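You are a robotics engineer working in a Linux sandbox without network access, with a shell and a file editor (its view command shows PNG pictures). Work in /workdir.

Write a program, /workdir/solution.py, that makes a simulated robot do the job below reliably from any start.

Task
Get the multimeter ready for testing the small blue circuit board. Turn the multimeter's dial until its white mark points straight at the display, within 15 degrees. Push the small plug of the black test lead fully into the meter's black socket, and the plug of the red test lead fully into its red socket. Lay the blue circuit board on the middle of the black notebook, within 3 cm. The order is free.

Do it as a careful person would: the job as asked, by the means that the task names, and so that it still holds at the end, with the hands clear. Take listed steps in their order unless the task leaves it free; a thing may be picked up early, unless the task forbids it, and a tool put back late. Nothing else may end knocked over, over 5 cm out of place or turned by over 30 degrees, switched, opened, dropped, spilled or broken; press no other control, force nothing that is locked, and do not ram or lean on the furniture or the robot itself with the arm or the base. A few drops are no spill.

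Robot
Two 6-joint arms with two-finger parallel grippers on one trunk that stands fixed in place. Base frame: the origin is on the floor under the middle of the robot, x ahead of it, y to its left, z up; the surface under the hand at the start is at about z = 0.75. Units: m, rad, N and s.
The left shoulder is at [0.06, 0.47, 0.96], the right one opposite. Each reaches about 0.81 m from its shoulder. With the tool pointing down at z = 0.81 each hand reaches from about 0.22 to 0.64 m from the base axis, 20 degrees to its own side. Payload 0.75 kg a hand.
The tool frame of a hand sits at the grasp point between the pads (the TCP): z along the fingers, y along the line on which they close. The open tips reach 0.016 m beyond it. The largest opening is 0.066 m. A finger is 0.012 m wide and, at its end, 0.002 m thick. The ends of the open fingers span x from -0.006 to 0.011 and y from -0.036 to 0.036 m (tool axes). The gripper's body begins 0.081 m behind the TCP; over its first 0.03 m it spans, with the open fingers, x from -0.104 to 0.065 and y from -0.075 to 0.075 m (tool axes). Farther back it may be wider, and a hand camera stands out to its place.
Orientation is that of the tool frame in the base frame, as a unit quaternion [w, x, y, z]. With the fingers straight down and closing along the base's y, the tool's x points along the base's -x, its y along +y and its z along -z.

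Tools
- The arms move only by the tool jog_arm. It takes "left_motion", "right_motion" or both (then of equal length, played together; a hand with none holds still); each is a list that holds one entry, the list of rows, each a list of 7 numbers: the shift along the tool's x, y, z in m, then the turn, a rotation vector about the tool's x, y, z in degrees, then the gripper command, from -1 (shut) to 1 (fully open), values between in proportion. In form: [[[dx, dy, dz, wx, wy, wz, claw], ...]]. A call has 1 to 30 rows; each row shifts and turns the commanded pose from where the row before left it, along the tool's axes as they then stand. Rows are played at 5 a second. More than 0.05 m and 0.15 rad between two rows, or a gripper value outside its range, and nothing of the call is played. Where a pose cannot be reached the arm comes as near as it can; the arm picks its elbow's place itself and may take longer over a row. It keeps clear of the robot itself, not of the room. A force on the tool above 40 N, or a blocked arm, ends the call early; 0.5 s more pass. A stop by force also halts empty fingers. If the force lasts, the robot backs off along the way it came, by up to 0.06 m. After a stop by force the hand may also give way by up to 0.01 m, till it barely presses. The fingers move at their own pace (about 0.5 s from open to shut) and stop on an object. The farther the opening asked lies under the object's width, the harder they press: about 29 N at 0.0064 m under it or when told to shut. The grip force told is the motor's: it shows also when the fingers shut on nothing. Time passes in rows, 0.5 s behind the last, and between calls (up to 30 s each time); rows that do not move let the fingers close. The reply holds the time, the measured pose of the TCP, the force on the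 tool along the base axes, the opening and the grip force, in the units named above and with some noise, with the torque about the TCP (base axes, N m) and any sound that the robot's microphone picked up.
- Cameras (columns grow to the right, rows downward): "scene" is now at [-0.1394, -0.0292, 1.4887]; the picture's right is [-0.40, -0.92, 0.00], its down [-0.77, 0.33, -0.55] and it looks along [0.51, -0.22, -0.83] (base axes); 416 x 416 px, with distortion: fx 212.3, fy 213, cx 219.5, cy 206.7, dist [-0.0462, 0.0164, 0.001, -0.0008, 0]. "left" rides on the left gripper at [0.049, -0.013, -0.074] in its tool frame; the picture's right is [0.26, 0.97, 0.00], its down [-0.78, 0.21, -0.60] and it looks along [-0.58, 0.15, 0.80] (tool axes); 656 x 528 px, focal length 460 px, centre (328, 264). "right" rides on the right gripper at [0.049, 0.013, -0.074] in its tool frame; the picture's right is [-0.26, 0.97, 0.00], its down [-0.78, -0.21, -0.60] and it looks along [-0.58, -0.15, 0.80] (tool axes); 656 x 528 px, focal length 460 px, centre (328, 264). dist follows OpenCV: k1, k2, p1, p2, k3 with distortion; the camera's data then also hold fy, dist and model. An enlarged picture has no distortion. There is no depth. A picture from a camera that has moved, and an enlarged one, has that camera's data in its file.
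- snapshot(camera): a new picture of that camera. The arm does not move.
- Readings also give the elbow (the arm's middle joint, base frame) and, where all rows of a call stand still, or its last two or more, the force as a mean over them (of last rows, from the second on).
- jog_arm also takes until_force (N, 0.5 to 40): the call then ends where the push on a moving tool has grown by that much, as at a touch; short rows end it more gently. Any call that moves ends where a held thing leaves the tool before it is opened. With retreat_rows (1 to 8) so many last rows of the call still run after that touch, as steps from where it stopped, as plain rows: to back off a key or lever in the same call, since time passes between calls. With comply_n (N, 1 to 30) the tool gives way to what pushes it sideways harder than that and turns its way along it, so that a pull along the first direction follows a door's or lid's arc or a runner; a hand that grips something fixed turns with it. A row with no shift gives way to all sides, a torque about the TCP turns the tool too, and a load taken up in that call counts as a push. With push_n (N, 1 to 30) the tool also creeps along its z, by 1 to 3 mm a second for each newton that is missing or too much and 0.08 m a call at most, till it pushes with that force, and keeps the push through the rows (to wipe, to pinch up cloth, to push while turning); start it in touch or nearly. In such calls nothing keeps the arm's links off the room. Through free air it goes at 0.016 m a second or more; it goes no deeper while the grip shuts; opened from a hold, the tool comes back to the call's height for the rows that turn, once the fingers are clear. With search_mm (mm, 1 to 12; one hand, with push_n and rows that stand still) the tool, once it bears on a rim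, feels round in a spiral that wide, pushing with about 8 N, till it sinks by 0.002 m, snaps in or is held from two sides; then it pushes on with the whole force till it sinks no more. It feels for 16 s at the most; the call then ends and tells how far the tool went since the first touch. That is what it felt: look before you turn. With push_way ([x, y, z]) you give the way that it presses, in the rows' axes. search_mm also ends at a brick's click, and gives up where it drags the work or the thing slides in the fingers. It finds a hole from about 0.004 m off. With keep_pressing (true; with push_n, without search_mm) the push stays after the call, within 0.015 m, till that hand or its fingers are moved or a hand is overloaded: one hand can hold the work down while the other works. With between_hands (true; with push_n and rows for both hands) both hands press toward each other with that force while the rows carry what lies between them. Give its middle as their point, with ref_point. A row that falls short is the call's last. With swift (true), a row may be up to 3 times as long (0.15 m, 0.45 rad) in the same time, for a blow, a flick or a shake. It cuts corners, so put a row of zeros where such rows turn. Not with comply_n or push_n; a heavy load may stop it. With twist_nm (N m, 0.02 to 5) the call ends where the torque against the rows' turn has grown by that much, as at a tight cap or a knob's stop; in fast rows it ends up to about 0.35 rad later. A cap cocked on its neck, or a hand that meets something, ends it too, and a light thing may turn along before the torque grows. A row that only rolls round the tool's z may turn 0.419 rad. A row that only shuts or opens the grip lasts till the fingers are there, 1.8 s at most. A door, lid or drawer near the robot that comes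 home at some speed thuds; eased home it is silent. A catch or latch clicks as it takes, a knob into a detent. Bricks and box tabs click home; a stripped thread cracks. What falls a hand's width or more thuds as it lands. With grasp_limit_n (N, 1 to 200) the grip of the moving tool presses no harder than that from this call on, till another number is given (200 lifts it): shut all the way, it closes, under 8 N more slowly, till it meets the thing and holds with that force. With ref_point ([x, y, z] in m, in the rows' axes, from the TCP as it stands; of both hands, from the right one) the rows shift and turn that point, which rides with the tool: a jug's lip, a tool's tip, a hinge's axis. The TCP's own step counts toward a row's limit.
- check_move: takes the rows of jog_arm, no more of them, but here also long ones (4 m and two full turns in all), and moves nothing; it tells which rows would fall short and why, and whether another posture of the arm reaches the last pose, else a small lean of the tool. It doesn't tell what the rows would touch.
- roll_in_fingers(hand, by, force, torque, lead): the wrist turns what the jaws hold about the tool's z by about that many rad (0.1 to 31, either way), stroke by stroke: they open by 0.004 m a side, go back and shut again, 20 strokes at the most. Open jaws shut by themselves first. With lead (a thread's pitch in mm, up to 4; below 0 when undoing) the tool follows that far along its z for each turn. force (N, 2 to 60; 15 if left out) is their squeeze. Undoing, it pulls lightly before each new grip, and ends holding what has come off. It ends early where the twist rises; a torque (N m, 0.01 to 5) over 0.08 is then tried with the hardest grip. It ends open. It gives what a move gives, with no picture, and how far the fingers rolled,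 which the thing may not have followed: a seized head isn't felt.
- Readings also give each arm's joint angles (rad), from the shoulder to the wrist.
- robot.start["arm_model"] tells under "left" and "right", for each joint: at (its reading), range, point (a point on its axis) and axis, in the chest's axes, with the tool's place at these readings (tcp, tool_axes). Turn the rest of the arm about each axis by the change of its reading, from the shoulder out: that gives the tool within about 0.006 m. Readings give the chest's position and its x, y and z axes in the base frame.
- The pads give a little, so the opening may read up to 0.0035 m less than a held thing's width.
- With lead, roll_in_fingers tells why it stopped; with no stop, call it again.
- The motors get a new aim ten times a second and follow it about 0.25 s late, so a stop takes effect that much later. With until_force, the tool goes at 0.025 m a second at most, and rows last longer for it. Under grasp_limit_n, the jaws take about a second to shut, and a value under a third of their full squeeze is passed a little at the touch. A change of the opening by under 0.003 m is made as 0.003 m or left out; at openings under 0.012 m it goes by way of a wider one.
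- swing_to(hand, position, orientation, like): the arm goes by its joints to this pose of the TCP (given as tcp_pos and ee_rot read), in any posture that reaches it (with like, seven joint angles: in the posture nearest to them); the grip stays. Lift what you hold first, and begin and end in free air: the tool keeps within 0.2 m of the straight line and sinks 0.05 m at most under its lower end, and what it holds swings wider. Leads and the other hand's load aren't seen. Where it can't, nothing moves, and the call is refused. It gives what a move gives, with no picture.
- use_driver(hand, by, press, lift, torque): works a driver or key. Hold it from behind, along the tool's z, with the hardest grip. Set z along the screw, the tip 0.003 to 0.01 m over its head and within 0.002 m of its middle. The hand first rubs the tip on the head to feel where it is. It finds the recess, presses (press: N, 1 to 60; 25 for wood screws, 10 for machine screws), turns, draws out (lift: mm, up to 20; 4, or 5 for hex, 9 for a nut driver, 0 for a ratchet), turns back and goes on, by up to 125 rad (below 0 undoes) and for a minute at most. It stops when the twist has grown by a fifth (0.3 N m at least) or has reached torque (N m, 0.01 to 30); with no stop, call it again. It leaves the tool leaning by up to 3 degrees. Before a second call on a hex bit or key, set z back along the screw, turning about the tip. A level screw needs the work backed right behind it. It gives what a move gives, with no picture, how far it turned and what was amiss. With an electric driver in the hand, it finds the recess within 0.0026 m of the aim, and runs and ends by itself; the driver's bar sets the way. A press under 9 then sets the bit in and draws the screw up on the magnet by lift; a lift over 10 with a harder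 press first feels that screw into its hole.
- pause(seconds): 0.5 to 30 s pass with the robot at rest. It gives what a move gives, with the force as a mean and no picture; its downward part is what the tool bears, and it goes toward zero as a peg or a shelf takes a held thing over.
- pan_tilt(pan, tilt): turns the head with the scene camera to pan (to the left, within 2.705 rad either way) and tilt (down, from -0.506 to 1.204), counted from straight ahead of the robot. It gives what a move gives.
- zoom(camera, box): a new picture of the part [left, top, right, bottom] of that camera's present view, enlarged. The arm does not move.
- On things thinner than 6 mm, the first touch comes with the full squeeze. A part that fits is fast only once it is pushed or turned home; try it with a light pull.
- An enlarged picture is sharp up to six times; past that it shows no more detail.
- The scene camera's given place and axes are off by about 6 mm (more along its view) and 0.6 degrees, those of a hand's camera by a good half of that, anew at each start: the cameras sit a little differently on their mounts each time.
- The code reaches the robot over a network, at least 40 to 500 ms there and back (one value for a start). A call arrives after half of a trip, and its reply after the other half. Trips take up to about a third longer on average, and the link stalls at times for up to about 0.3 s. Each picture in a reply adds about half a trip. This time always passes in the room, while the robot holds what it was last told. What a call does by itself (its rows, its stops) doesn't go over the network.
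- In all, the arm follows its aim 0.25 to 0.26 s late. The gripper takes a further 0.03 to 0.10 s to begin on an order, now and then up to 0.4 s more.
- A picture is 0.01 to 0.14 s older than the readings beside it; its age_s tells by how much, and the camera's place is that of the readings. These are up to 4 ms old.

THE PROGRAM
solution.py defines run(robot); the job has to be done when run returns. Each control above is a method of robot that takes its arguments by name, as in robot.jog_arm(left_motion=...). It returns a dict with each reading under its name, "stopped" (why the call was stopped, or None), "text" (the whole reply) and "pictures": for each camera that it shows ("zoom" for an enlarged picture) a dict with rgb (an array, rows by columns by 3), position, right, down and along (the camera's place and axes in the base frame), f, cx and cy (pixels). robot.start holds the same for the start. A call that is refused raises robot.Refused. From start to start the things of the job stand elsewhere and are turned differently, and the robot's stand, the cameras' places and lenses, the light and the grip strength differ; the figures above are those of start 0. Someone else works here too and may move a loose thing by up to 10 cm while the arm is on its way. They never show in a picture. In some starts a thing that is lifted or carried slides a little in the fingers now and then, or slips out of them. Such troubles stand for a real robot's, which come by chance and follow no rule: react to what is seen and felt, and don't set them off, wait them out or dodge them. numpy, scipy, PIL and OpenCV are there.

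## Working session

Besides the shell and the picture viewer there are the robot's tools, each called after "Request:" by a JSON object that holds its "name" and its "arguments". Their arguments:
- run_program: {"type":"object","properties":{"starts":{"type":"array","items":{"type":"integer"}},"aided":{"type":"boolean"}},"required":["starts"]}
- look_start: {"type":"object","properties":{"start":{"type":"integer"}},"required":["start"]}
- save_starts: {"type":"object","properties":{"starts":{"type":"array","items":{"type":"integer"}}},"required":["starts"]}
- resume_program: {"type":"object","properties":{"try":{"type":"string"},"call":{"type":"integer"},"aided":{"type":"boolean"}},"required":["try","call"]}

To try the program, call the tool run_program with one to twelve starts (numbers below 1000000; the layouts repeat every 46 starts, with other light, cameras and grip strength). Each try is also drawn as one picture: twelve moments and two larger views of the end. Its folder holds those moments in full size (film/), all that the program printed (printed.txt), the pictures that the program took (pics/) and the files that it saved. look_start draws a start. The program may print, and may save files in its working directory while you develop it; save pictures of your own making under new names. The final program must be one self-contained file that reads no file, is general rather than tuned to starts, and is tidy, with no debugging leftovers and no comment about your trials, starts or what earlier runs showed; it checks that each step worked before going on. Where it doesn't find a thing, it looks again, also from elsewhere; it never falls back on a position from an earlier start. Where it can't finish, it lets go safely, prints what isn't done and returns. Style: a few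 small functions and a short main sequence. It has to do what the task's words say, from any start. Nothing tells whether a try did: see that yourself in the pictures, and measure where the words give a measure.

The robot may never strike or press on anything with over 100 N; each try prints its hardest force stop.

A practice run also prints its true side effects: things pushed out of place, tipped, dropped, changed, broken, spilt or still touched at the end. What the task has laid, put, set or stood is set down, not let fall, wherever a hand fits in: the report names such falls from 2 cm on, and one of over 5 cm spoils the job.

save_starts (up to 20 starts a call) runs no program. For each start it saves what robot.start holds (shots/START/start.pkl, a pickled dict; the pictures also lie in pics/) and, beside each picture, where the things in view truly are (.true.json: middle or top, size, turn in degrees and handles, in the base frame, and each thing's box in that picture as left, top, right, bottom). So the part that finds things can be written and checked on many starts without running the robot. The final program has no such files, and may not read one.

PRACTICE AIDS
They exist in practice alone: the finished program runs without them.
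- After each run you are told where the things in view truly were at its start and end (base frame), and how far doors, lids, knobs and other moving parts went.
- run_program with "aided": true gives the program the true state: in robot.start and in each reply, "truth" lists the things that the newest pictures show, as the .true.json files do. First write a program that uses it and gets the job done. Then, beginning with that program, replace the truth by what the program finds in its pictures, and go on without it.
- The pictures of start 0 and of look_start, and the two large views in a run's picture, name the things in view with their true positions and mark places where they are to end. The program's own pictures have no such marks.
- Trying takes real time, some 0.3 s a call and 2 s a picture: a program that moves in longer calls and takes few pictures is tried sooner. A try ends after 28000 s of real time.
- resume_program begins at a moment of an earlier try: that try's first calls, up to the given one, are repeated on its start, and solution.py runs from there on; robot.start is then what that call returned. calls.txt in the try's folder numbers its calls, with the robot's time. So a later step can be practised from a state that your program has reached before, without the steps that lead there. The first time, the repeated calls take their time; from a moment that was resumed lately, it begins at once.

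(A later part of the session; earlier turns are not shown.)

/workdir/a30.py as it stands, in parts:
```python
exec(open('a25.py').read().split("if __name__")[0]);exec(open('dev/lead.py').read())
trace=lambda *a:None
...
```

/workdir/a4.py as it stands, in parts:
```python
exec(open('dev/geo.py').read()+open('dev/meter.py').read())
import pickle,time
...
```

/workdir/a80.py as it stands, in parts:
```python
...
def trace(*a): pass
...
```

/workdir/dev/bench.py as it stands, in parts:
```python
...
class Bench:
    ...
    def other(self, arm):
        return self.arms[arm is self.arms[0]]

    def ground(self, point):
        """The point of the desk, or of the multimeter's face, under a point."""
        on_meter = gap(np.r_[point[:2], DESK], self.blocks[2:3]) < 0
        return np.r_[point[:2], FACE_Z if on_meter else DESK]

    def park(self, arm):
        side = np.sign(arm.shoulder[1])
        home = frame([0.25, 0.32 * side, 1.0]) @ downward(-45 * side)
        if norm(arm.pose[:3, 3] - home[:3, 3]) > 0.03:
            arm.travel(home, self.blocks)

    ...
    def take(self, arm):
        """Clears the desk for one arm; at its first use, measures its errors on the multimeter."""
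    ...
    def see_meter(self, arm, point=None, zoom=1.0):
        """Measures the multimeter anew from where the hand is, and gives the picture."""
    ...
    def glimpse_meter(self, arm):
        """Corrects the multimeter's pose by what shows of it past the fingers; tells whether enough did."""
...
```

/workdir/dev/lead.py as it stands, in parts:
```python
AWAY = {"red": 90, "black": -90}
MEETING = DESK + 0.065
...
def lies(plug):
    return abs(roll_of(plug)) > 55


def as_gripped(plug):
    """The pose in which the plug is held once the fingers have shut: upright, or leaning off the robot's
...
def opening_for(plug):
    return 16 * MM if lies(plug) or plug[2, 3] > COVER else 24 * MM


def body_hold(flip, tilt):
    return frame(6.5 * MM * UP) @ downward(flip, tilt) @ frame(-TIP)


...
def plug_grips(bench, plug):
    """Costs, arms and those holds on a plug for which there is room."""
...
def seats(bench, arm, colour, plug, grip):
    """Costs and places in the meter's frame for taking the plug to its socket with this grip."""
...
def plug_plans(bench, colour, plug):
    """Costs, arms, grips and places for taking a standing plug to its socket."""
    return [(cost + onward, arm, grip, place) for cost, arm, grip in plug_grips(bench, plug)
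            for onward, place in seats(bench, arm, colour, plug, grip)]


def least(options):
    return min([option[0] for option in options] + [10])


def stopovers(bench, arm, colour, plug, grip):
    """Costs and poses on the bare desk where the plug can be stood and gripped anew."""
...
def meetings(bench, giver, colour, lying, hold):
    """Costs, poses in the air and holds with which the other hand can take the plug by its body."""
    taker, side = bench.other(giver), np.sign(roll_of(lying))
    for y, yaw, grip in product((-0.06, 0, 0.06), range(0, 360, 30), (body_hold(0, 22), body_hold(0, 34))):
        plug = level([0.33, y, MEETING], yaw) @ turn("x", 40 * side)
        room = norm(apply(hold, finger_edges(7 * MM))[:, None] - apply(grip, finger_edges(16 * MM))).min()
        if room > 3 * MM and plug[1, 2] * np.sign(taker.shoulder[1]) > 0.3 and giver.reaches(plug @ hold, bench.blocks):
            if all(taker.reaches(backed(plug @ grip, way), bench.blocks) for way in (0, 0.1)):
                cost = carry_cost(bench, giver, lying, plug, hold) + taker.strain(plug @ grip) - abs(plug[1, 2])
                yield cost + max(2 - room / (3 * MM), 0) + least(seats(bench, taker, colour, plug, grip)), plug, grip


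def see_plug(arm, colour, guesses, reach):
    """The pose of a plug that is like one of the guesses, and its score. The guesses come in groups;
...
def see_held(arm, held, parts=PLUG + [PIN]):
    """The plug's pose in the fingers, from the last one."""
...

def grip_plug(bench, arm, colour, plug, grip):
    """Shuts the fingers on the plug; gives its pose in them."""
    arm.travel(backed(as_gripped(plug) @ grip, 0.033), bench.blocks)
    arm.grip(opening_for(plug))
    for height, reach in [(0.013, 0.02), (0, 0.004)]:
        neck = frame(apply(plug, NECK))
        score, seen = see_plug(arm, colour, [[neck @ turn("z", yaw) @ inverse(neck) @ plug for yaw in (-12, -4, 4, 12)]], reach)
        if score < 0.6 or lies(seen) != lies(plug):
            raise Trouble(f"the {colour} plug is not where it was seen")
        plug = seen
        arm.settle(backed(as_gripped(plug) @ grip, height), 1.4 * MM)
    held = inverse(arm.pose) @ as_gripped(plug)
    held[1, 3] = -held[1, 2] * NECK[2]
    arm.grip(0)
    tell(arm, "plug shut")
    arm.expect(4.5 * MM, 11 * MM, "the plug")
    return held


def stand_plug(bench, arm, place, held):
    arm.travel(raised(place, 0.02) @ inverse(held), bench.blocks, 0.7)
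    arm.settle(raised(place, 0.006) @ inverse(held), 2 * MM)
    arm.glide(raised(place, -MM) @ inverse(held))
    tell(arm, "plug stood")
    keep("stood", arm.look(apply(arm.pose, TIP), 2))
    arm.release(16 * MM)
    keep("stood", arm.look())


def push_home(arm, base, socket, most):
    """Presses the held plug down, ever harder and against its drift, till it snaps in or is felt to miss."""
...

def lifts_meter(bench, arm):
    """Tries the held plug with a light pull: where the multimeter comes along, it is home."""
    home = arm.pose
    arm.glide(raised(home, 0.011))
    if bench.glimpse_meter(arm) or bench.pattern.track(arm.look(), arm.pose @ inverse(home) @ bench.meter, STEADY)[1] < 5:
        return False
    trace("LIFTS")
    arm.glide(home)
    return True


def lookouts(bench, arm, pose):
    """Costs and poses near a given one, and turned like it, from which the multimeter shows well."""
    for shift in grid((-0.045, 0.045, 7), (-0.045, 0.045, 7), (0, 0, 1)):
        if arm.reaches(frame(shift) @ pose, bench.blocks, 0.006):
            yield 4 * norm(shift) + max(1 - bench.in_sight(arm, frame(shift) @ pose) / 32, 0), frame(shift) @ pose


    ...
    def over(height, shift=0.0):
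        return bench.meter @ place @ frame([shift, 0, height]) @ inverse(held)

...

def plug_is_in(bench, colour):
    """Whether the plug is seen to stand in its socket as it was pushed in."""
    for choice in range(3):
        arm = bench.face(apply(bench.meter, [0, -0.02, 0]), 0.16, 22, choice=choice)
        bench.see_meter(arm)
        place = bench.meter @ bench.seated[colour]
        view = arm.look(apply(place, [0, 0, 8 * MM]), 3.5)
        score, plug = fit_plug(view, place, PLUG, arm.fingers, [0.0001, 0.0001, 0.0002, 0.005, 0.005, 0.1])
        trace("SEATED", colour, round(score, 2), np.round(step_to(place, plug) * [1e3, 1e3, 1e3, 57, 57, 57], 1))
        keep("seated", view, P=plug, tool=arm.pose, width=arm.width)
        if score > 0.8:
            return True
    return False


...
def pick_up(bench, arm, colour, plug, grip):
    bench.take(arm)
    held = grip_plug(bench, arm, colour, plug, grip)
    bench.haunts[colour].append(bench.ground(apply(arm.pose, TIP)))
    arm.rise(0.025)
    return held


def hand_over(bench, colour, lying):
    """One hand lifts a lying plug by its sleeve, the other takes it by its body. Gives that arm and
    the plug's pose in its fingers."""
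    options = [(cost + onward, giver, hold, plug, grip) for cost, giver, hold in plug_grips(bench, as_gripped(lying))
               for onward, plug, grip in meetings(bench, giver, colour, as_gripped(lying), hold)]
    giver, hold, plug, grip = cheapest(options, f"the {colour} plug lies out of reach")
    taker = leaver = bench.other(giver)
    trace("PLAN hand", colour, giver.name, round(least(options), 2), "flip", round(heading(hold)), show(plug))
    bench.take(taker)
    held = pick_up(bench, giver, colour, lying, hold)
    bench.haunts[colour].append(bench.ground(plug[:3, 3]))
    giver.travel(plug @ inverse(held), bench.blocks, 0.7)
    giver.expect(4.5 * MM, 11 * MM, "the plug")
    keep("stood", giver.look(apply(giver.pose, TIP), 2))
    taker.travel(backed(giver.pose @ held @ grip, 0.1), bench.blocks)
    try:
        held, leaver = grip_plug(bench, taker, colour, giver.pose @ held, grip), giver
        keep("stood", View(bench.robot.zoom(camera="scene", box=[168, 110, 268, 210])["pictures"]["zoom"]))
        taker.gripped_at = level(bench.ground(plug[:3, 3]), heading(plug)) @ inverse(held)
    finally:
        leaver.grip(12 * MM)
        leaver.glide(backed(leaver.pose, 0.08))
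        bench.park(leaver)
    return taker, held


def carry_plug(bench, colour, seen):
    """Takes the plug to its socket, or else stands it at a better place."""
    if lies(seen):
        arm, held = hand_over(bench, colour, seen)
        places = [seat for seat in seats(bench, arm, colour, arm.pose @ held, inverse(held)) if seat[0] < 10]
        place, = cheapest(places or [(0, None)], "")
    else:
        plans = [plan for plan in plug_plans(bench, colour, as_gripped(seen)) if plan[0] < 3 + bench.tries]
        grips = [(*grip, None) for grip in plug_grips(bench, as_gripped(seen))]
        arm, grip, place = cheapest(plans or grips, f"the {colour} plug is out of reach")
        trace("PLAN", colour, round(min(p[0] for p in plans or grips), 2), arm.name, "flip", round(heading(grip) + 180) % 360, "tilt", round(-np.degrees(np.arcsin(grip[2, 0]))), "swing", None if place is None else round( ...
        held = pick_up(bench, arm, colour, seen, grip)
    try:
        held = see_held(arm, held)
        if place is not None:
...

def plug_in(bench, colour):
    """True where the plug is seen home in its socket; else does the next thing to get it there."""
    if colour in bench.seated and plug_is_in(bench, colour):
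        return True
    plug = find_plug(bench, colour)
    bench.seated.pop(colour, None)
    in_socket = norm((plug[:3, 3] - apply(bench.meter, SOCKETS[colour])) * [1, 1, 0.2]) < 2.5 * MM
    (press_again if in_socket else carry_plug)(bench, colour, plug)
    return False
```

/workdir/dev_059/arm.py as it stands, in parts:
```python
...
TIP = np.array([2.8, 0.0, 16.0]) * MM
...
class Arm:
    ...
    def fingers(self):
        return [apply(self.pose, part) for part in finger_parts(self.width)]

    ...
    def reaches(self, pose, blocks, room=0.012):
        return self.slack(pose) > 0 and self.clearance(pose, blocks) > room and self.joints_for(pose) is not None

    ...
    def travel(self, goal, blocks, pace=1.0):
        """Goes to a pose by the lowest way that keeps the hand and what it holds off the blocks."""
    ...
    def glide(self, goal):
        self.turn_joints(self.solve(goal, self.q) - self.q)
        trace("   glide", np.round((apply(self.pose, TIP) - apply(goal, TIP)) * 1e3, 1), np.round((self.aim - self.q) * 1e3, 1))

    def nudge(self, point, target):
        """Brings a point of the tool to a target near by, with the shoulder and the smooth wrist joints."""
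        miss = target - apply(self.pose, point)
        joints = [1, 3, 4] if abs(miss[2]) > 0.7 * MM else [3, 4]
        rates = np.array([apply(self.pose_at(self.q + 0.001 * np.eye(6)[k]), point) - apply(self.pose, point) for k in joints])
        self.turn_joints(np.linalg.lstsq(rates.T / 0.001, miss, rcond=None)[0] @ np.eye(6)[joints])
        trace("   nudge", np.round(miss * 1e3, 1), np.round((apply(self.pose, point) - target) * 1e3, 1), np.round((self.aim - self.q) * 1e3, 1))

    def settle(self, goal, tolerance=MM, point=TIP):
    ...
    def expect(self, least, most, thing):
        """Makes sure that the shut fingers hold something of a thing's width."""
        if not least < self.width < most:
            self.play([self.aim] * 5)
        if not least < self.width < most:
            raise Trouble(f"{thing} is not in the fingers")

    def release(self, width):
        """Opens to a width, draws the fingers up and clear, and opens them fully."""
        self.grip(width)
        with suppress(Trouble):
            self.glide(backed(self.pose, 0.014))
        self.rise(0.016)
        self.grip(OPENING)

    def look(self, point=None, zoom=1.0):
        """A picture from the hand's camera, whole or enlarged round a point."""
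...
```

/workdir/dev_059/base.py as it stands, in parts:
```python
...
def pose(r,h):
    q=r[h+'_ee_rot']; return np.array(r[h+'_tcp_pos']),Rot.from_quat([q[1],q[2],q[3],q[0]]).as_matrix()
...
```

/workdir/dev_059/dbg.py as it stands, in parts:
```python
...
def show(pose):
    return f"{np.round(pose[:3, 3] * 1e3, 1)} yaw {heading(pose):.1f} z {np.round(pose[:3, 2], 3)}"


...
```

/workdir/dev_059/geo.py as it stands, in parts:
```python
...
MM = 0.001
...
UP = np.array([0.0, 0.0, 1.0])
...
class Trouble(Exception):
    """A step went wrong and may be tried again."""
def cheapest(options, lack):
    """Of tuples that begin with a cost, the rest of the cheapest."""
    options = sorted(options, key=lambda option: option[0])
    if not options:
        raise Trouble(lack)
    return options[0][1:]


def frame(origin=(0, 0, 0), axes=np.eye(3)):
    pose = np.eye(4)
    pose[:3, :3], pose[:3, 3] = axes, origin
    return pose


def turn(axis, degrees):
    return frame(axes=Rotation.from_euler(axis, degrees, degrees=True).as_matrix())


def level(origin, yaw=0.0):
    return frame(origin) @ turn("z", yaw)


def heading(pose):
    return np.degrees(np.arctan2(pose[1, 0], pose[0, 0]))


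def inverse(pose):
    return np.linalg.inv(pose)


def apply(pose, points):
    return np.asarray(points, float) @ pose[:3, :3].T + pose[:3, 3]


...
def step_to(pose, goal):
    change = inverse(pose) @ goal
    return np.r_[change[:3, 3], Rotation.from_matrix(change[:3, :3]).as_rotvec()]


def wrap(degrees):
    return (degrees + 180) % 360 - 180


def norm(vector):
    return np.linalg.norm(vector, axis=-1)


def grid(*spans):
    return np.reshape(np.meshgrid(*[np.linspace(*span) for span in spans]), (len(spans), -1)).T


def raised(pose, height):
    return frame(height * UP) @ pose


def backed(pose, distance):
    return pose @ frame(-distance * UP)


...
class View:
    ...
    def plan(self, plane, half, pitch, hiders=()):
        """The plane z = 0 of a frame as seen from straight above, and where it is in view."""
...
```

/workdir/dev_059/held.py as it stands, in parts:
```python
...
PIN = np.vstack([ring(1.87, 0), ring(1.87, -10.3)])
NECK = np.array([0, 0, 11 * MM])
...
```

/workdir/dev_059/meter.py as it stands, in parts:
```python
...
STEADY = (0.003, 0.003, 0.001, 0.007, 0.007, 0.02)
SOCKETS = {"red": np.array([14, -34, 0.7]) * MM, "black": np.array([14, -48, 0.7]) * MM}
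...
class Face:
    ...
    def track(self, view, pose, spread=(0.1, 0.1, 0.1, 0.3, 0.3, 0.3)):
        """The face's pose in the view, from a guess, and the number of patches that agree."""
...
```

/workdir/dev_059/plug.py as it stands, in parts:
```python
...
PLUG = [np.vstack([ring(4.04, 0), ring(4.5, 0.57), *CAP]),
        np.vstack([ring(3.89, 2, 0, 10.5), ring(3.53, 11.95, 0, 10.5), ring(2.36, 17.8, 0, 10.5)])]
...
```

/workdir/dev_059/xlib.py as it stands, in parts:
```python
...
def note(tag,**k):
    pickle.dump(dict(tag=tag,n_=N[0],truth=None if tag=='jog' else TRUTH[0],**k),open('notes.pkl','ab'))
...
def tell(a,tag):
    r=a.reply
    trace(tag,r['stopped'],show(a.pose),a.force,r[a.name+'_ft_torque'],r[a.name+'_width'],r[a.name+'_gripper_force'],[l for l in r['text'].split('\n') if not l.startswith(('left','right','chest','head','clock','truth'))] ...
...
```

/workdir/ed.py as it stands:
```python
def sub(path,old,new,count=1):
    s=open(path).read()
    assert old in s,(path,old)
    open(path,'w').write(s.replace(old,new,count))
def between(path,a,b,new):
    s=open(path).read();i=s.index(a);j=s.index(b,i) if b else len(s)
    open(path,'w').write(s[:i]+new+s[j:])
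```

```bash
cd /workdir && cat dev/bench.py dev/dial.py dev/board.py
```

```text
def overhead(robot):
    """The desk from the head's camera, stitched into one view from straight above."""
    robot.pan_tilt(pan=0.0, tilt=0.98)
    whole = View(robot.snapshot(camera="scene")["pictures"]["scene"])
    plane, half = frame([0.5, 0, DESK]), (0.4, 0.6)
    mosaic = whole.plan(plane, half, MM)[0]
    for x, y, angle in [(0.58, -0.05, 0.27), (0.33, 0.14, 0.21), (0.33, -0.14, 0.21)]:
        middle = whole.project([x, y, DESK])
        corners = np.int32([*(middle - angle * whole.f), *(middle + angle * whole.f)]).tolist()
        image, seen = View(robot.zoom(camera="scene", box=corners)["pictures"]["zoom"]).plan(plane, half, MM)
        mosaic[seen] = image[seen]
    x, y, z = apply(inverse(plane), whole.pose[:3, 3]) / MM
    return View(dict(rgb=mosaic, position=whole.pose[:3, 3], right=[1, 0, 0], down=[0, -1, 0], along=[0, 0, -1],
                     f=z, cx=half[0] / MM + x, cy=half[1] / MM - y))


def tall_things(view):
    """Blocks round the dark things on the desk that are too wide to be the notebook."""
    plane, pitch = frame([0.57, 0, DESK]), 5 * MM
    image, _ = view.plan(plane, (0.32, 0.58), pitch)
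    disc = cv2.getStructuringElement(cv2.MORPH_ELLIPSE, (37, 37))
    dark = cv2.morphologyEx(np.uint8(shade_of(image, "black") > 0.5), cv2.MORPH_OPEN, disc)
    blocks = []
    for left, top, width, height, _ in cv2.connectedComponentsWithStats(dark)[2][1:]:
        middle = apply(plane, plan_point(image, (left + width / 2, top + height / 2), pitch))
        blocks.append((frame(middle), np.array([width * pitch / 2, height * pitch / 2, 0.4])))
    return blocks


class Bench:
    """The two arms and what is known of the desk."""

    def __init__(self, robot):
        self.robot = robot
        self.arms = [Arm(robot, "left"), Arm(robot, "right")]
        self.pattern = Face()
        self.desk, self.meter, self.tall, self.seated, self.tries = None, None, [], {}, 0
        self.in_doubt, self.dial_set, self.haunts = True, False, {colour: [] for colour in SOCKETS}

    @property
    def blocks(self):
        blocks = [(frame([0, 0, DESK - 1]), np.array([2, 2, 1.01])),
                  (frame([PLATE_EDGE - 0.5, 0, DESK]), np.array([0.5, 0.7, PLATE_TOP - DESK]))]
        if self.meter is not None:
            blocks += [(self.meter @ frame([0, 4 * MM, -0.05]), np.array([0.034, 0.063, 0.05])),
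                       (self.meter, np.array([0.004, 0.016, 0.012]))]
            blocks += [(self.meter @ place @ frame([7 * MM, 0, 0]), np.array([12, 5, 15]) * MM)
                       for place in self.seated.values()]
        return blocks + self.tall

    def other(self, arm):
        return self.arms[arm is self.arms[0]]

    def ground(self, point):
        """The point of the desk, or of the multimeter's face, under a point."""
        on_meter = gap(np.r_[point[:2], DESK], self.blocks[2:3]) < 0
        return np.r_[point[:2], FACE_Z if on_meter else DESK]

    def park(self, arm):
        side = np.sign(arm.shoulder[1])
        home = frame([0.25, 0.32 * side, 1.0]) @ downward(-45 * side)
        if norm(arm.pose[:3, 3] - home[:3, 3]) > 0.03:
            arm.travel(home, self.blocks)

    def let_go(self):
        """Sets down what a hand holds where it was taken, and lifts the hands clear."""
        for arm in self.arms:
            with suppress(Trouble):
                holds = arm.claw == -1 and arm.width > 3 * MM and not arm.snapped
                if holds and norm(arm.pose[:3, 3] - arm.gripped_at[:3, 3]) > 8 * MM:
                    arm.travel(raised(arm.gripped_at, 0.015), self.blocks, 0.7)
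                    arm.glide(arm.gripped_at)
            with suppress(Trouble):
                if arm.claw < 1:
                    arm.release(arm.width + 0.01)
            for _ in range(8 * (arm.slack(arm.pose) < 0.03)):
                with suppress(Trouble):
                    self.park(arm)
        self.in_doubt = True

    def survey(self):
        """Takes both arms out of the way and looks at the desk from above."""
        for arm in self.arms:
            self.park(arm)
        self.desk = overhead(self.robot)
        self.tall = tall_things(self.desk)
        keep("survey", self.desk)
        return self.desk

    def views(self):
        """Pictures of the desk with what hides it: from the head, then from the hands along the near edge."""
        yield self.survey(), ()
        for y in (0.04, 0.13, 0.22, 0.31, -0.04, -0.13, -0.22, -0.31):
            with suppress(Trouble):
                arm = self.face(np.array([0.23, y, DESK]), 0.24, 18)
                yield arm.look(), arm.fingers

    def find_meter(self):
        for view, _ in self.views():
            score, meter = spot_meter(view, frame([0.4, 0, FACE_Z]), 0.22, range(0, 360, 5))
            trace("meter", round(score, 2), show(meter), [(np.round(b[:2, 3] - h[:2], 2), np.round(b[:2, 3] + h[:2], 2)) for b, h in self.tall])
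            if score > 0.32:
                self.meter, self.in_doubt = meter, False
                return
        raise Trouble("the multimeter was not found")

    def sight(self, view):
        """The meter's pose in a hand's view, or None."""
        pose, agree = self.pattern.track(view, self.meter)
        if agree < 15:
            likeness = spot_meter(view, self.meter, 0.04, range(-12, 13, 4), (-0.014, 0, 0.014))[1]
            pose, agree = max((pose, agree), self.pattern.track(view, likeness), key=lambda found: found[1])
        trace("sight", agree, show(pose))
        keep("sight", view, T=pose, n=agree)
        return pose if agree >= 11 else None

    def take(self, arm):
        """Clears the desk for one arm; at its first use, measures its errors on the multimeter."""
        self.park(self.other(arm))
        if arm.calibrated or self.in_doubt:
            return
        arm.grip(OPENING)
        arm.offsets, arm.mount = np.zeros(6), np.zeros(3)
        poses = arm.viewpoints(self.meter[:3, 3], self.blocks, 0.18)
        joints, unlike = np.array([arm.joints_for(pose) for pose in poses]), np.full(len(poses), np.inf)
        anchor, sights, views = level([*self.meter[:2, 3], FACE_Z], heading(self.meter)), [], []
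        while len(sights) < 4:
            if len(views) >= min(len(poses), len(sights) + 3):
                raise Trouble("the multimeter is not where it was seen")
            arm.travel(poses[np.argmax(unlike)], self.blocks)
            unlike = np.minimum(unlike, norm((joints - joints[np.argmax(unlike)]) * [1, 1, 1, 1, 1, 0.5]))
            views.append(arm.look())
            seen = self.sight(views[-1])
            if seen is not None:
                sights.append((arm.q, inverse(arm.pose) @ seen))
                self.meter = arm.fit_offsets(sights, anchor)[0]
        arm.fit_mount(views)
        self.meter, worst = arm.fit_offsets(sights, anchor)
        if worst > 10:
            raise Trouble("the sights of the multimeter do not agree")
        arm.calibrated = True

    def face(self, point, distance, slant=28, arms=None, choice=0):
        """Brings the nearer hand's camera over a point, on each try from elsewhere, and gives that arm."""
        for arm in arms or sorted(self.arms, key=lambda arm: norm(arm.shoulder - point)):
            if arm.viewpoints(point, self.blocks, distance, slant):
                self.take(arm)
                for pose in (arm.viewpoints(point, self.blocks, distance, slant)[:5] * 9)[self.tries + choice:]:
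                    arm.travel(pose, self.blocks)
                    return arm
        raise Trouble("a place is out of both cameras' reach")

    def see_meter(self, arm, point=None, zoom=1.0):
        """Measures the multimeter anew from where the hand is, and gives the picture."""
        view = arm.look(point, zoom)
        seen = self.sight(view)
        if seen is None:
            raise Trouble("the multimeter is not where it was seen")
        self.meter = seen
        return view

    def glimpse_meter(self, arm):
        """Corrects the multimeter's pose by what shows of it past the fingers; tells whether enough did."""
        view = arm.look()
        pose, agree = self.pattern.track(view, self.meter, STEADY)
        trace("glimpse", agree, self.in_sight(arm, arm.pose), np.round(step_to(self.meter, pose) * [1e3, 1e3, 1e3, 57, 57, 57], 1))
        keep("sight", view, T=pose, n=agree, guess=self.meter)
        if agree >= 5:
            self.meter = pose
        return agree >= 5

    def in_sight(self, arm, pose):
        """How many patches of the multimeter the hand's camera would see past shut fingers."""
        pixels = arm.lens.project(apply(inverse(pose) @ self.meter, self.pattern.points))
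        aside, down = (pixels - arm.lens.project(TIP)).T
        return np.sum((down < 0.35 * abs(aside) - 25) & (pixels > 12).all(1) & (pixels[:, 0] < arm.lens.size[0] - 12))

    def free_places(self, room):
        """Points of the desk before the robot with so much bare desk round them."""
        plane = frame([0.35, 0, DESK])
        image, seen = self.desk.plan(plane, (0.15, 0.3), 2 * MM)
        colour = np.log(image + 20) - np.median(np.log(image + 20), (0, 1))
        bare = seen & (colour.mean(-1) > -0.5) & (np.ptp(colour, axis=-1) < 0.25)
        rooms = cv2.distanceTransform(np.uint8(bare), cv2.DIST_L2, 3) * 2 * MM
        places = [apply(plane, plan_point(image, (column, row), 2 * MM))
                  for column, row in product(range(35, 126, 10), range(20, 281, 10)) if rooms[row, column] > room]
        return [place for place in places if gap(place, self.blocks[1:]) > 0.04]


def dial_grips(bench, arm, mark):
    """Costs and poses that hold the dial's bar and can roll it to the display."""
    roll = np.radians(wrap(mark - 90)) * arm.sense
    bar = bench.meter @ level([0, 0, 5 * MM], mark)
    for lean, flip in product(range(0, 30, 4), (0, 180)):
        outward = arm.bearing(bar[:3, 3])
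        pose = frame(bar[:3, 3]) @ downward(outward, lean) @ turn("z", outward - heading(bar) + flip)
        pose = pose @ frame([0, 0, -TIP[2]])
        turned = pose @ turn("z", mark - 90)
        if all(arm.reaches(each, bench.blocks) for each in (raised(pose, 0.025), pose, turned)):
            first, last = arm.joints_for(pose)[5], arm.joints_for(turned)[5]
            if abs(last - first - roll) < 0.1:
                yield lean / 10 + 3 * arm.strain(pose) + abs(first + last) / 20, pose


def turn_dial(bench):
    """True where the dial's mark is seen to point at the display; else turns it there."""
    arm = bench.face(bench.meter[:3, 3], 0.16)
    mark = mark_direction(bench.see_meter(arm), bench.meter)
    if mark is not None:
        bench.dial_set = abs(mark - 90) < 8
    if bench.dial_set:
        return True
    if mark is None:
        raise Trouble("the dial's mark does not show")
    pose, = cheapest(dial_grips(bench, arm, mark), "the dial is out of reach")
    on_meter = inverse(bench.meter) @ pose
    arm.travel(raised(pose, 0.025), bench.blocks)
    bench.see_meter(arm)
    arm.grip(0.022)
    arm.settle(raised(bench.meter @ on_meter, 4 * MM))
    arm.nudge(TIP, apply(bench.meter @ on_meter, TIP))
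    arm.grip(0)
    tell(arm, "dial shut")
    if arm.width > 3 * MM:
        roll = np.eye(6)[5] * np.radians(wrap(mark - 90)) * arm.sense
        aims = arm.aim + np.outer(np.linspace(-0.15, 1.1, 26).clip(0, 1), roll)
        arm.press(TIP, -15 * UP, aims)
        tell(arm, "dial turned")
        arm.play(aims[-2:])
    arm.release(0.022)
    return False


LEAD_OPENING = 16 * MM


def find_notebook(bench):
    score, notebook = spot_body(bench.desk, "dark", frame([0.55, 0, DESK]), NOTEBOOK, yawed(4, 180), 0.28, 3 * MM)
    trace("notebook", round(score, 2), show(notebook))
    if score < 0.6:
        raise Trouble("the notebook was not found")
    return notebook


def find_board(bench):
    """The blue board, on the desk or on the notebook, and the middle of the notebook's cover."""
    for view, hiders in bench.views():
        score, board = spot_body(view, "blue", frame([0.42, 0, DESK]), BOARD, yawed(10, 180), 0.3, 1.5 * MM, hiders)
        trace("board", round(score, 2), show(board))
        if score > 0.4:
            notebook = find_notebook(bench)
            if gap(board[:3, 3], [(notebook, NOTEBOOK[0].max(0))]) < 0:
                board[:3, 3] = view.on_plane(view.project(board[:3, 3]), frame(COVER * UP)) + COVER * UP
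            return board, np.r_[notebook[:2, 3], COVER]
    raise Trouble("the blue board was not found")


def see_board(arm, guess, reach):
    view = arm.look()
    score, board = spot_body(view, "blue", guess, BOARD, yawed(4, 180), reach, 0.7 * MM, arm.fingers)
    trace("see board", round(score, 2), show(board))
    keep("board", view, P=board, parts="BOARD")
    if score < 0.33:
        raise Trouble("the blue board is not where it was seen")
    return board, view


def beyond_board(spots):
    return np.max(abs(spots[..., :2]) - BOARD[0].max(0)[:2], -1)


def leads_round(view, board, hiders):
    """The pieces of lead on the board and near it, the inmost first, as points in the board's frame."""
    image, seen = view.plan(raised(board, 2 * MM), (0.05, 0.045), 0.5 * MM, hiders)
    spots = plan_point(image, np.dstack(np.indices(seen.shape)[::-1]), 0.5 * MM)
    red, green, blue = np.moveaxis(np.log(image + 10) - np.median(np.log(image + 10), (0, 1)), -1, 0)
    black = (green < np.clip(4 * (blue - red) - 0.8, -0.9, -0.25)) & (shade_of(image, "blue") < 0.3)
    mask = np.uint8(seen & (black | (shade_of(image, "red") > 0.5)))
    pieces = cv2.connectedComponents(cv2.erode(mask, np.ones((3, 3))))[1]
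    labels = np.unique(pieces[(pieces > 0) & (beyond_board(spots) > 5 * MM)])
    return sorted((spots[pieces == label][::3] for label in labels), key=lambda lead: beyond_board(lead).min())


def course(points):
    """A frame amid some points of a lead, with x along them."""
    along = np.linalg.svd(points - points.mean(0), full_matrices=False)[2][0]
    return level(points.mean(0), np.degrees(np.arctan2(along[1], along[0])))


def pinch(place, yaw, tilt):
    """The tool's pose with the lowest corner of the fingertips at the height of a place."""
    return frame(place + 5 * MM * np.sin(np.radians(abs(tilt))) * UP) @ downward(yaw, tilt) @ frame(-TIP)


def board_grips(bench, arm, board, leads):
    """Costs, poses and openings for taking the board by two edges, and their room from the leads."""
    for quarter, skew, tilt, along in product(range(4), (0, 18, -18, 33, -33), (15, 0, 28, 38), (0, -0.011, 0.011)):
        side, width = turn("z", 90 * quarter) @ frame([along, 0, 0]) @ turn("z", skew), (0.032, 0.042)[quarter % 2]
        pose, slant = board @ pinch(side[:3, 3], heading(side), tilt), np.radians(abs(skew))
        opening = width / np.cos(slant) + 0.01 * np.tan(slant) + 0.012
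        if opening > OPENING or (skew and along) or gap(apply(pose, finger_edges(opening)), bench.blocks[1:]) < 2 * MM:
            continue
        if arm.reaches(pose, bench.blocks) and arm.reaches(raised(pose, 0.03), bench.blocks):
            room = min((gap(lead, [(side, np.array([0, opening / 2, 0]))]) for lead in leads), default=1)
            outward = abs(wrap(heading(board @ side) - arm.bearing(board[:3, 3])))
            cost = 3 * max(1 - room / 0.012, 0) + abs(tilt - 15) / 50 + outward / 400 + 15 * abs(along) + slant
            yield cost + arm.strain(pose), pose, opening, room


def lead_grips(bench, arm, board, lead):
    """Costs and poses for pinching a lead just beside the board."""
    for spot, flip, tilt in product(lead[abs(beyond_board(lead) - 0.016) < 5 * MM][::4], (0, 180), (10, 25)):
        near = lead[norm(lead - spot) < 7 * MM]
        piece = course(near)
        pose = board @ pinch(piece[:3, 3], heading(piece) + flip, tilt)
        fingers = apply(pose, finger_edges(LEAD_OPENING))
        room = min(gap(fingers, bench.blocks[1:]), gap(fingers, [(board, BOARD[0].max(0) + 6 * MM * UP)]))
        thin = np.all(np.ptp(apply(inverse(piece), near)[:, :2], axis=0) * [-1, 1] < [-8 * MM, 5 * MM])
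        if thin and room > 3 * MM and arm.reaches(pose, bench.blocks) and arm.reaches(raised(pose, 0.03), bench.blocks):
            yield beyond_board(spot) / 0.02 + max(1 - room / 0.008, 0) + tilt / 100 + arm.strain(pose), pose


def lead_places(bench, arm, board, lead, pose):
    """Costs and poses for laying the pinched lead down where it runs well past the board."""
    chord = course(lead[beyond_board(lead) < beyond_board(lead).min() + 0.02])
    for place in bench.free_places(0.012):
        shift = (place - apply(pose, TIP)) * [1, 1, 0]
        aside = apply(inverse(frame(shift) @ board @ chord) @ board, BOARD[0])[:, 1]
        way = np.linspace(0, shift, 5)[:, None] + apply(pose, finger_edges(LEAD_OPENING))
        if max(aside.min(), -aside.max()) > 0.025 and norm(shift) < 0.1 and gap(way, bench.blocks[1:]) > 3 * MM:
            if arm.reaches(frame(shift) @ pose, bench.blocks):
                yield norm(shift), frame(shift) @ pose


def board_places(bench, arm, target, held):
    """Costs and poses for laying the held board down at a target, or a little short of it."""
    for tilt, aside, short in product(range(12, 41, 4), (0, -25, 25), (0, 8 * MM)):
        place = apply(level(target, arm.bearing(target)), [-short, 0, 0])
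        pose = pinch(place, arm.bearing(target) + aside, tilt)
        pose = frame((place - apply(pose, held[:3, 3])) * [1, 1, 0]) @ pose
        if arm.reaches(pose, bench.blocks):
            yield tilt / 60 + arm.strain(pose) + 12 * short, pose


def shut_at(arm, pose, opening):
    """Sets the fingertips down at a pose and shuts them."""
    arm.grip(opening)
    arm.settle(raised(pose, 0.01), 1.5 * MM)
    arm.settle(raised(pose, -2 * MM), 2.5 * MM)
    arm.grip(0)


def shift_lead(bench, arm, board, lead):
    """Lifts a lead off the board and lays it aside. Tells whether there was a way to."""
    for _, pose in sorted(lead_grips(bench, arm, board, lead), key=lambda grip: grip[0]):
        for _, place in sorted(lead_places(bench, arm, board, lead, pose), key=lambda option: option[0]):
            trace("PLAN shift", arm.name, show(pose), show(place))
            arm.travel(raised(pose, 0.03), bench.blocks)
            shut_at(arm, pose, LEAD_OPENING)
            tell(arm, "lead shut"); keep("laid", arm.look())  # dbg
            for goal in (raised(pose, 0.016), raised(place, 0.016), raised(place, 4 * MM)):
                arm.glide(goal)
            keep("laid", arm.look())
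            arm.release(LEAD_OPENING)
            return True
    return False


def carry_board(bench, arm, board, pose, opening, target):
    place, = cheapest(board_places(bench, arm, target, inverse(pose) @ board), "the notebook is out of reach")
    trace("PLAN board", arm.name, round(opening, 3), round(arm.slack(place), 3), show(pose), show(place))
    arm.travel(raised(pose, 0.03), bench.blocks)
    shut_at(arm, frame(see_board(arm, board, 0.008)[0][:3, 3] - board[:3, 3]) @ pose, opening)
    tell(arm, "board shut")
    arm.expect(25 * MM, 55 * MM, "the blue board")
    arm.rise(0.02)
    arm.travel(arm.pose_at(arm.lifted(arm.solve(place), place[2, 3] + 0.022)), bench.blocks, 0.6)
    arm.settle(raised(place, -2 * MM), 3 * MM)
    tell(arm, "board laid")
    keep("laid", arm.look())
    arm.release(opening)


def lay_board(bench, may_wait=False):
    """True where the blue board is seen on the notebook's middle; else lays it there, or first
    takes a lead off it. A board that may wait is left alone while a lead is in the way."""
    guess, middle = find_board(bench)
    if norm((middle - guess[:3, 3])[:2]) < 0.02:
        return True
    arm = min(bench.arms, key=lambda arm: max(norm([middle, guess[:3, 3]] - arm.shoulder)))
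    board, view = see_board(bench.face(guess[:3, 3], 0.17, arms=[arm]), guess, 0.025)
    leads = leads_round(view, board, arm.fingers)
    pose, opening, room = cheapest(board_grips(bench, arm, board, leads), "the blue board is out of reach")
    tangled = leads and (room < 5 * MM or beyond_board(leads[0]).min() < -4 * MM)
    trace("PLAN leads", len(leads), round(room, 3), bool(tangled), leads and round(beyond_board(leads[0]).min(), 4))
    if tangled and may_wait:
        return True
    if not (tangled and bench.tries < 4 and shift_lead(bench, arm, board, leads[0])):
        carry_board(bench, arm, board, pose, opening, middle + (board - guess)[:3, 3])
    return False
```

```bash
cd /workdir && cp -r dev dev_060 && cat ed.py && cat dev/e24.py && grep -l BLIND runs/0[3-6]*/log.txt | wc -l && ls runs | grep -c '^0[3-6]' && grep -c BLIND runs/05*/log.txt | grep -v ':0'
```

```text
def sub(path,old,new,count=1):
    s=open(path).read()
    assert old in s,(path,old)
    open(path,'w').write(s.replace(old,new,count))
def between(path,a,b,new):
    s=open(path).read();i=s.index(a);j=s.index(b,i) if b else len(s)
    open(path,'w').write(s[:i]+new+s[j:])


REAL = seat_plug
def seat_plug(bench, arm, colour, place, held):
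    if colour in TOPPLED and (LAY.get(colour) or TOPPLED[colour] > 1):
        return REAL(bench, arm, colour, place, held)
    TOPPLED[colour] = TOPPLED.get(colour, 0) + 1
    rng = np.random.default_rng(int(abs(bench.meter[0, 3]) * 1e5) + sum(TOPPLED.values()))
    plug = arm.gripped_at @ held
    for k in range(400):
        pose = frame([*rng.uniform(-0.01, 0.01, 2) * (1 + k / 60), 0.062 + k / 1e4]) @ plug @ turn("z", rng.uniform(-1, 1) * k / 6) @ turn("x", rng.choice([-72, 72])) @ inverse(held)
        if arm.reaches(pose, bench.blocks, 0.0) and gap(bench.ground(apply(pose, TIP)), bench.blocks[1:]) > 0.04:
            break
    arm.travel(pose, bench.blocks, 0.7)
    arm.grip(0.02)
    arm.rise(0.02)
    raise Trouble("toppled")

TOPPLED, LAY, CARRY = {}, {}, carry_plug
def carry_plug(bench, colour, seen):
    trace("PLAN roll", round(roll_of(seen)))
    LAY[colour] = LAY.get(colour) or lies(seen)
    CARRY(bench, colour, seen)
def run(robot):
    bench = Bench(robot)
    for colour in SOCKETS:
        for bench.tries in [0, 0, 1, 2, 3, 4]:
            if attempt(bench, plug_in, colour): break
    print('\n'.join(l[:50] for l in LOG if l.startswith(('PLAN roll','PLAN hand','STOP ','TROUBLE','STOPOVER','SEATED')))[:900])
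1
126
```

```bash
cd /workdir && cat > /tmp/ed1.py <<'EOF'
from ed import *
P='dev/lead.py'
between(P,'def grip_plug(','def stand_plug(','''def see_again(arm, colour, plug, reach):
    """The pose of a plug that is about where it was thought to be."""
    neck = frame(apply(plug, NECK))
    guesses = [neck @ turn("z", yaw) @ inverse(neck) @ plug for yaw in range(-28, 29, 8) if abs(yaw) < 13 + 500 * reach]
    score, seen = see_plug(arm, colour, [guesses], reach)
    if score < 0.6 or lies(seen) != lies(plug):
        raise Trouble(f"the {colour} plug is not where it was seen")
    return seen


def grip_plug(bench, arm, colour, plug, grip):
    """Shuts the fingers on the plug; gives its pose in them."""
    arm.travel(backed(as_gripped(plug) @ grip, 0.033), bench.blocks)
    arm.grip(opening_for(plug))
    for height, reach in [(0.013, 0.02), (0, 0.004)]:
        plug = see_again(arm, colour, plug, reach)
        arm.settle(backed(as_gripped(plug) @ grip, height), 1.4 * MM)
    held = inverse(arm.pose) @ as_gripped(plug)
    held[1, 3] = -held[1, 2] * NECK[2]
    arm.grip(0)
    tell(arm, "plug shut")
    arm.expect(4.5 * MM, 11 * MM, "the plug")
    return held


''')
between(P,'def lifts_meter(','def lookouts(','''def lifts_meter(bench, arm):
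    """Tries the held plug with a light pull: where the multimeter comes along, it is home."""
    home = arm.pose
    arm.glide(raised(home, 0.011))
    bench.glimpse_meter(arm)
    if bench.in_view or bench.pattern.track(arm.look(), arm.pose @ inverse(home) @ bench.meter, STEADY)[1] < 5:
        return False
    trace("LIFTS")
    arm.glide(home)
    return True


''')
between(P,'def seat_plug(','def plug_is_in(','''def over(bench, place, held, height):
    """The tool's pose with the held plug at a height over its place on the multimeter."""
    return bench.meter @ raised(place, height) @ inverse(held)


def may_push(bench, arm, place, held):
    """Whether the plug still sits well in the fingers, and the hand has room to push it in."""
    tip = apply(inverse(held), TIP)
    sits = abs(tip[0]) < 5 * MM and 3 * MM < tip[2] < 12 * MM
    return sits and arm.reaches(over(bench, place, held, 0), bench.blocks, 0.004)


def line_up(bench, arm, place, held):
    """Lowers the held plug toward its socket, looking at both on the way. Gives its pose in the fingers."""
    if not bench.in_view:
        lookout, = cheapest(lookouts(bench, arm, over(bench, place, held, 0.028)), "the socket is out of reach")
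        arm.travel(lookout, bench.blocks, 0.7)
        held = see_held(arm, held)
        bench.see_meter(arm)
        arm.glide(over(bench, place, held, 0.024))
    for height, parts in [(11 * MM, PLUG + [PIN]), (6 * MM, PLUG)]:
        arm.settle(over(bench, place, held, height), 1.5 * MM, held[:3, 3])
        held = see_held(arm, held, parts)
        bench.glimpse_meter(arm)
        off = step_to(bench.meter @ place, arm.pose @ held)
        trace("  over", np.round(off * [1e3, 1e3, 1e3, 57, 57, 57], 1))
        note("over", place=place, meter=bench.meter, plug=arm.pose @ held)
        arm.snapped |= norm(off[:3]) < 1.5 * MM
        if arm.snapped or not may_push(bench, arm, place, held):
            break
    return held


def seat_plug(bench, arm, colour, place, held):
    """Pushes the held plug into its socket, in several tries. Gives its last pose in the fingers."""
    bench.in_view = False
    for shift, most in [(0, 34), (0, 34), (MM, 34), (-MM, 34), (0, 46)]:
        held = line_up(bench, arm, place, held)
        if not arm.snapped:
            if not may_push(bench, arm, place, held):
                break
            trace("BLIND") if not bench.in_view else 0
            aim, base = place @ frame([shift, 0, 0]), held[:3, 3]
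            arm.settle(over(bench, aim, held, 3.5 * MM), 0.5 * MM, base)
            arm.nudge(base, apply(bench.meter @ aim, MM * UP))
            push_home(arm, base, (bench.meter @ aim)[:3, 3], most)
        if arm.snapped or lifts_meter(bench, arm):
            bench.seated[colour] = place
            arm.release(14 * MM)
            break
    return held


''')
between(P,'def hand_over(','def plug_in(','''def hand_over(bench, colour, lying):
    """One hand lifts a lying plug by its sleeve, the other takes it by its body. Gives that arm and
    the plug's pose in its fingers."""
    options = [(cost + onward, giver, hold, plug, grip) for cost, giver, hold in plug_grips(bench, as_gripped(lying))
               for onward, plug, grip in meetings(bench, giver, colour, as_gripped(lying), hold)]
    giver, hold, plug, grip = cheapest(options, f"the {colour} plug lies out of reach")
    taker = leaver = bench.other(giver)
    trace("PLAN hand", colour, giver.name, round(least(options), 2), "flip", round(heading(hold)), show(plug))
    bench.take(taker)
    held = pick_up(bench, giver, colour, lying, hold)
    bench.haunts[colour].append(bench.ground(plug[:3, 3]))
    giver.travel(plug @ inverse(held), bench.blocks, 0.7)
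    giver.expect(4.5 * MM, 11 * MM, "the plug")
    taker.travel(backed(plug @ grip, 0.1), bench.blocks)
    try:
        held = inverse(giver.pose) @ see_again(taker, colour, giver.pose @ held, 0.035)
        with suppress(Trouble):
            giver.glide(level(plug[:3, 3], heading(plug) - heading(giver.pose @ held)) @ frame(-(giver.pose @ held)[:3, 3]) @ giver.pose)
        held, leaver = grip_plug(bench, taker, colour, giver.pose @ held, grip), giver
        taker.gripped_at = level(bench.ground(plug[:3, 3]), heading(plug)) @ inverse(held)
    finally:
        leaver.grip(12 * MM)
        leaver.glide(backed(leaver.pose, 0.08))
        bench.park(leaver)
    return taker, held


def take_plug(bench, colour, seen):
    """Gets the plug into a hand. Gives the arm, the plug's pose in its fingers, and its place in the
    socket, or None where that is out of reach with this grip."""
    if lies(seen):
        arm, held = hand_over(bench, colour, seen)
        places = [*seats(bench, arm, colour, arm.pose @ held, inverse(held)), (10, None)]
        return arm, held, min(places, key=lambda option: option[0])[1]
    plans = [plan for plan in plug_plans(bench, colour, as_gripped(seen)) if plan[0] < 3 + bench.tries]
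    grips = [(*grip, None) for grip in plug_grips(bench, as_gripped(seen))]
    arm, grip, place = cheapest(plans or grips, f"the {colour} plug is out of reach")
    trace("PLAN", colour, round(min(p[0] for p in plans or grips), 2), arm.name, "flip", round(heading(grip) + 180) % 360, "tilt", round(-np.degrees(np.arcsin(grip[2, 0]))), "swing", None if place is None else round(wrap(heading(place) - AWAY[colour])))
    return arm, pick_up(bench, arm, colour, seen, grip), place


def carry_plug(bench, colour, seen):
    """Takes the plug to its socket, or else stands it at a better place."""
    arm, held, place = take_plug(bench, colour, seen)
    try:
        held = see_held(arm, held)
        if place is not None:
            held = seat_plug(bench, arm, colour, place, held)
        if colour not in bench.seated:
            places = stopovers(bench, arm, colour, arm.gripped_at @ held, inverse(held))
            trace("STOPOVER")
            stand_plug(bench, arm, *cheapest(places, "there is no room for a plug"), held)
    finally:
        bench.haunts[colour].append(bench.ground(apply(arm.pose, TIP)))


''')
sub(P,'''            giver.glide(level(plug[:3, 3], heading(plug) - heading(giver.pose @ held)) @ frame(-(giver.pose @ held)[:3, 3]) @ giver.pose)
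''','''            giver.glide(levelled(plug) @ inverse(levelled(giver.pose @ held)) @ giver.pose)
''')
sub(P,'''    for y, yaw, grip in product((-0.06, 0, 0.06), range(0, 360, 30), (body_hold(0, 22), body_hold(0, 34))):
        plug = level([0.33, y, MEETING], yaw) @ turn("x", 40 * side)
''','''    places = grid((0.3, 0.36, 2), (-0.06, 0.06, 3), (MEETING, MEETING, 1))
    for place, yaw, grip in product(places, range(0, 360, 30), (body_hold(0, 22), body_hold(0, 34))):
        plug = level(place, yaw) @ turn("x", 40 * side)
''')
sub(P,'''            if all(taker.reaches(backed(plug @ grip, way), bench.blocks) for way in (0, 0.1)):
''','''            ways = [backed(plug @ grip, 0.1)] + [level(place, yaw + more) @ turn("x", 40 * side) @ grip for more in (-8, 8)]
            if all(taker.reaches(pose, bench.blocks) for pose in ways):
''')
sub('dev/geo.py','''def inverse(pose):''','''def levelled(pose):
    return level(pose[:3, 3], heading(pose))


def inverse(pose):''')
sub('dev/bench.py','''past the fingers; tells whether enough did."""''','''past the fingers, and notes whether enough did."""''')
sub('dev/bench.py','''        if agree >= 5:
            self.meter = pose
        return agree >= 5
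''','''        self.in_view = agree >= 5
        if self.in_view:
            self.meter = pose
''')
sub('dev/bench.py','''        self.in_doubt, self.dial_set, self.haunts = True, False, {colour: [] for colour in SOCKETS}
''','''        self.in_doubt, self.in_view, self.dial_set = True, False, False
        self.haunts = {colour: [] for colour in SOCKETS}
''')
EOF
python3 /tmp/ed1.py && ./mk.sh xlib.py main.py && cat a80.py && cat dev/off.py
```

```text
import sys
exec(''.join(open(f'dev/{n}.py').read() for n in ('geo','dbg','meter','shape','plug','held','arm','bench','dial','board','lead','off')))
def trace(*a): pass
rng=np.random.default_rng(0)
for run in sys.argv[1:]:
    D=views('runs/'+run.replace('_','_start'))
    b=Bench(Fake(1));b.desk=unpack([d for d in D if d['tag']=='survey'][0]);b.tall=tall_things(b.desk)
    b.meter=[d for d in D if d['tag']=='sight'][3]['T']
    out=[]
    for k in range(14):
        while True:
            p=np.array([rng.uniform(0.21,0.44),rng.uniform(-0.2,0.2),DESK+4.5*MM])
            if gap(p,b.blocks[1:])>0.02: break
        plug=as_gripped(level(p,rng.uniform(0,360))@turn('x',rng.choice([-90,90]))@frame(-NECK))
        t=time.time();res=[]
        G=list(plug_grips(b,plug))
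        O=sorted([(c+o,arm,grip,P,g) for c,arm,grip in G for o,P,g in meetings(b,arm,'red',plug,grip)],key=lambda e:e[0])
        res=[len(G),len(O)]
        if O:
            c,arm,grip,P,g=O[0];A=apply(P@grip,finger_edges(7*MM));B=apply(P@g,finger_edges(16*MM))
            res+=[round(float(c),1),arm.name,round(float(norm(A[:,None]-B).min()*1e3),1),round(np.degrees(np.arcsin(grip[0,2]))),round(np.degrees(np.arcsin(g[0,2]))),round(heading(P))]
        print(np.round(p[:2],2),res,round(time.time()-t))
import pickle,glob,json,sys,time
from PIL import Image
np.set_printoptions(suppress=True,linewidth=200,precision=4)
def load(path):
    j=json.load(open(path+'.json'));j['rgb']=np.array(Image.open(path+'.png').convert('RGB'));j['position']=np.array(j['position']);return View(j)
def unpack(d):
    v=View.__new__(View);v.rgb=d['rgb'].astype(np.float32);v.pose=d['pose'];v.f=d['f'];v.centre=d['centre'];v.size=np.array(v.rgb.shape[1::-1]);return v
def sheet(ims,cols,w=480,out='/workdir/pics/m.png'):
    h=int(w*ims[0].shape[0]/ims[0].shape[1]);W=Image.new('RGB',(cols*w,h*((len(ims)+cols-1)//cols)))
    for k,im in enumerate(ims): W.paste(Image.fromarray(np.clip(im,0,255).astype(np.uint8)).resize((w,h),Image.LANCZOS),((k%cols)*w,(k//cols)*h))
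    W.save(out)
def views(run,name='views'):
    f=open(run+f'/{name}.pkl','rb');out=[]
    while True:
        try: d=pickle.load(f)
        except (EOFError,pickle.UnpicklingError): return out
        if isinstance(d,dict) and 'jpg' in d: d['rgb']=cv2.imdecode(d['jpg'],1)
        out+=d if isinstance(d,list) else [d]
class Fake:
    def __init__(s,n=1): s.start=pickle.load(open(f'/workdir/shots/{n}/start.pkl','rb'))
```

```bash
cd /workdir && timeout 550 python3 a80.py 060_12 060_4 2>&1 | tail -30
```

```text
[ 0.36 -0.09] [11, 14, 4.6, 'right', 3.8, -2, 34, -60] 2
[0.4  0.17] [8, 27, 2.0, 'left', 8.5, -32, 34, 150] 4
[0.38 0.02] [14, 6, 2.6, 'left', 3.8, -2, 34, 150] 2
[0.21 0.14] [5, 16, 0.6, 'left', 6.4, -22, 22, 30] 2
[ 0.38 -0.13] [13, 14, 3.6, 'right', 3.8, -2, 34, -60] 2
[ 0.28 -0.03] [15, 44, 0.9, 'left', 6.4, -22, 22, 30] 5
[0.24 0.07] [6, 0] 1
[0.3 0.2] [9, 23, 0.3, 'left', 6.4, -22, 22, 30] 3
[0.37 0.06] [16, 41, 0.4, 'left', 5.8, -12, 34, 60] 4
[0.24 0.09] [6, 0] 1
[ 0.28 -0.01] [11, 29, 1.2, 'left', 5.8, -12, 34, 150] 4
[0.29 0.03] [10, 6, 0.4, 'left', 3.8, -2, 34, 60] 1
[ 0.35 -0.06] [16, 36, -0.1, 'left', 8.5, -32, 34, 150] 5
[0.26 0.05] [9, 26, -0.0, 'left', 6.4, -22, 22, 30] 4
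[0.4  0.11] [7, 7, 0.6, 'left', 4.9, -12, 22, 60] 1
[ 0.22 -0.07] [8, 23, 0.3, 'left', 6.4, -22, 22, 30] 2
[0.31 0.12] [7, 7, 0.6, 'left', 4.9, -12, 22, 60] 1
[ 0.3  -0.12] [9, 11, 0.8, 'right', 6.4, -22, 22, -30] 2
[ 0.34 -0.08] [12, 10, -0.3, 'right', 6.6, -22, 22, -150] 2
[ 0.43 -0.05] [7, 0] 1
[0.35 0.17] [11, 24, -0.3, 'left', 6.6, -22, 22, 150] 2
[ 0.32 -0.03] [14, 17, -0.2, 'right', 6.6, -22, 22, -150] 2
[0.44 0.18] [0, 0] 0
[ 0.39 -0.03] [13, 13, -0.3, 'right', 6.6, -22, 22, -150] 2
[0.37 0.17] [3, 0] 0
[0.42 0.19] [0, 0] 0
[0.41 0.19] [0, 0] 0
[0.43 0.16] [4, 14, 2.3, 'left', 5.8, -12, 34, 180] 1
```

```bash
cd /workdir && ./mk.sh xlib.py main.py e24.py
```

```text
(no output)
```

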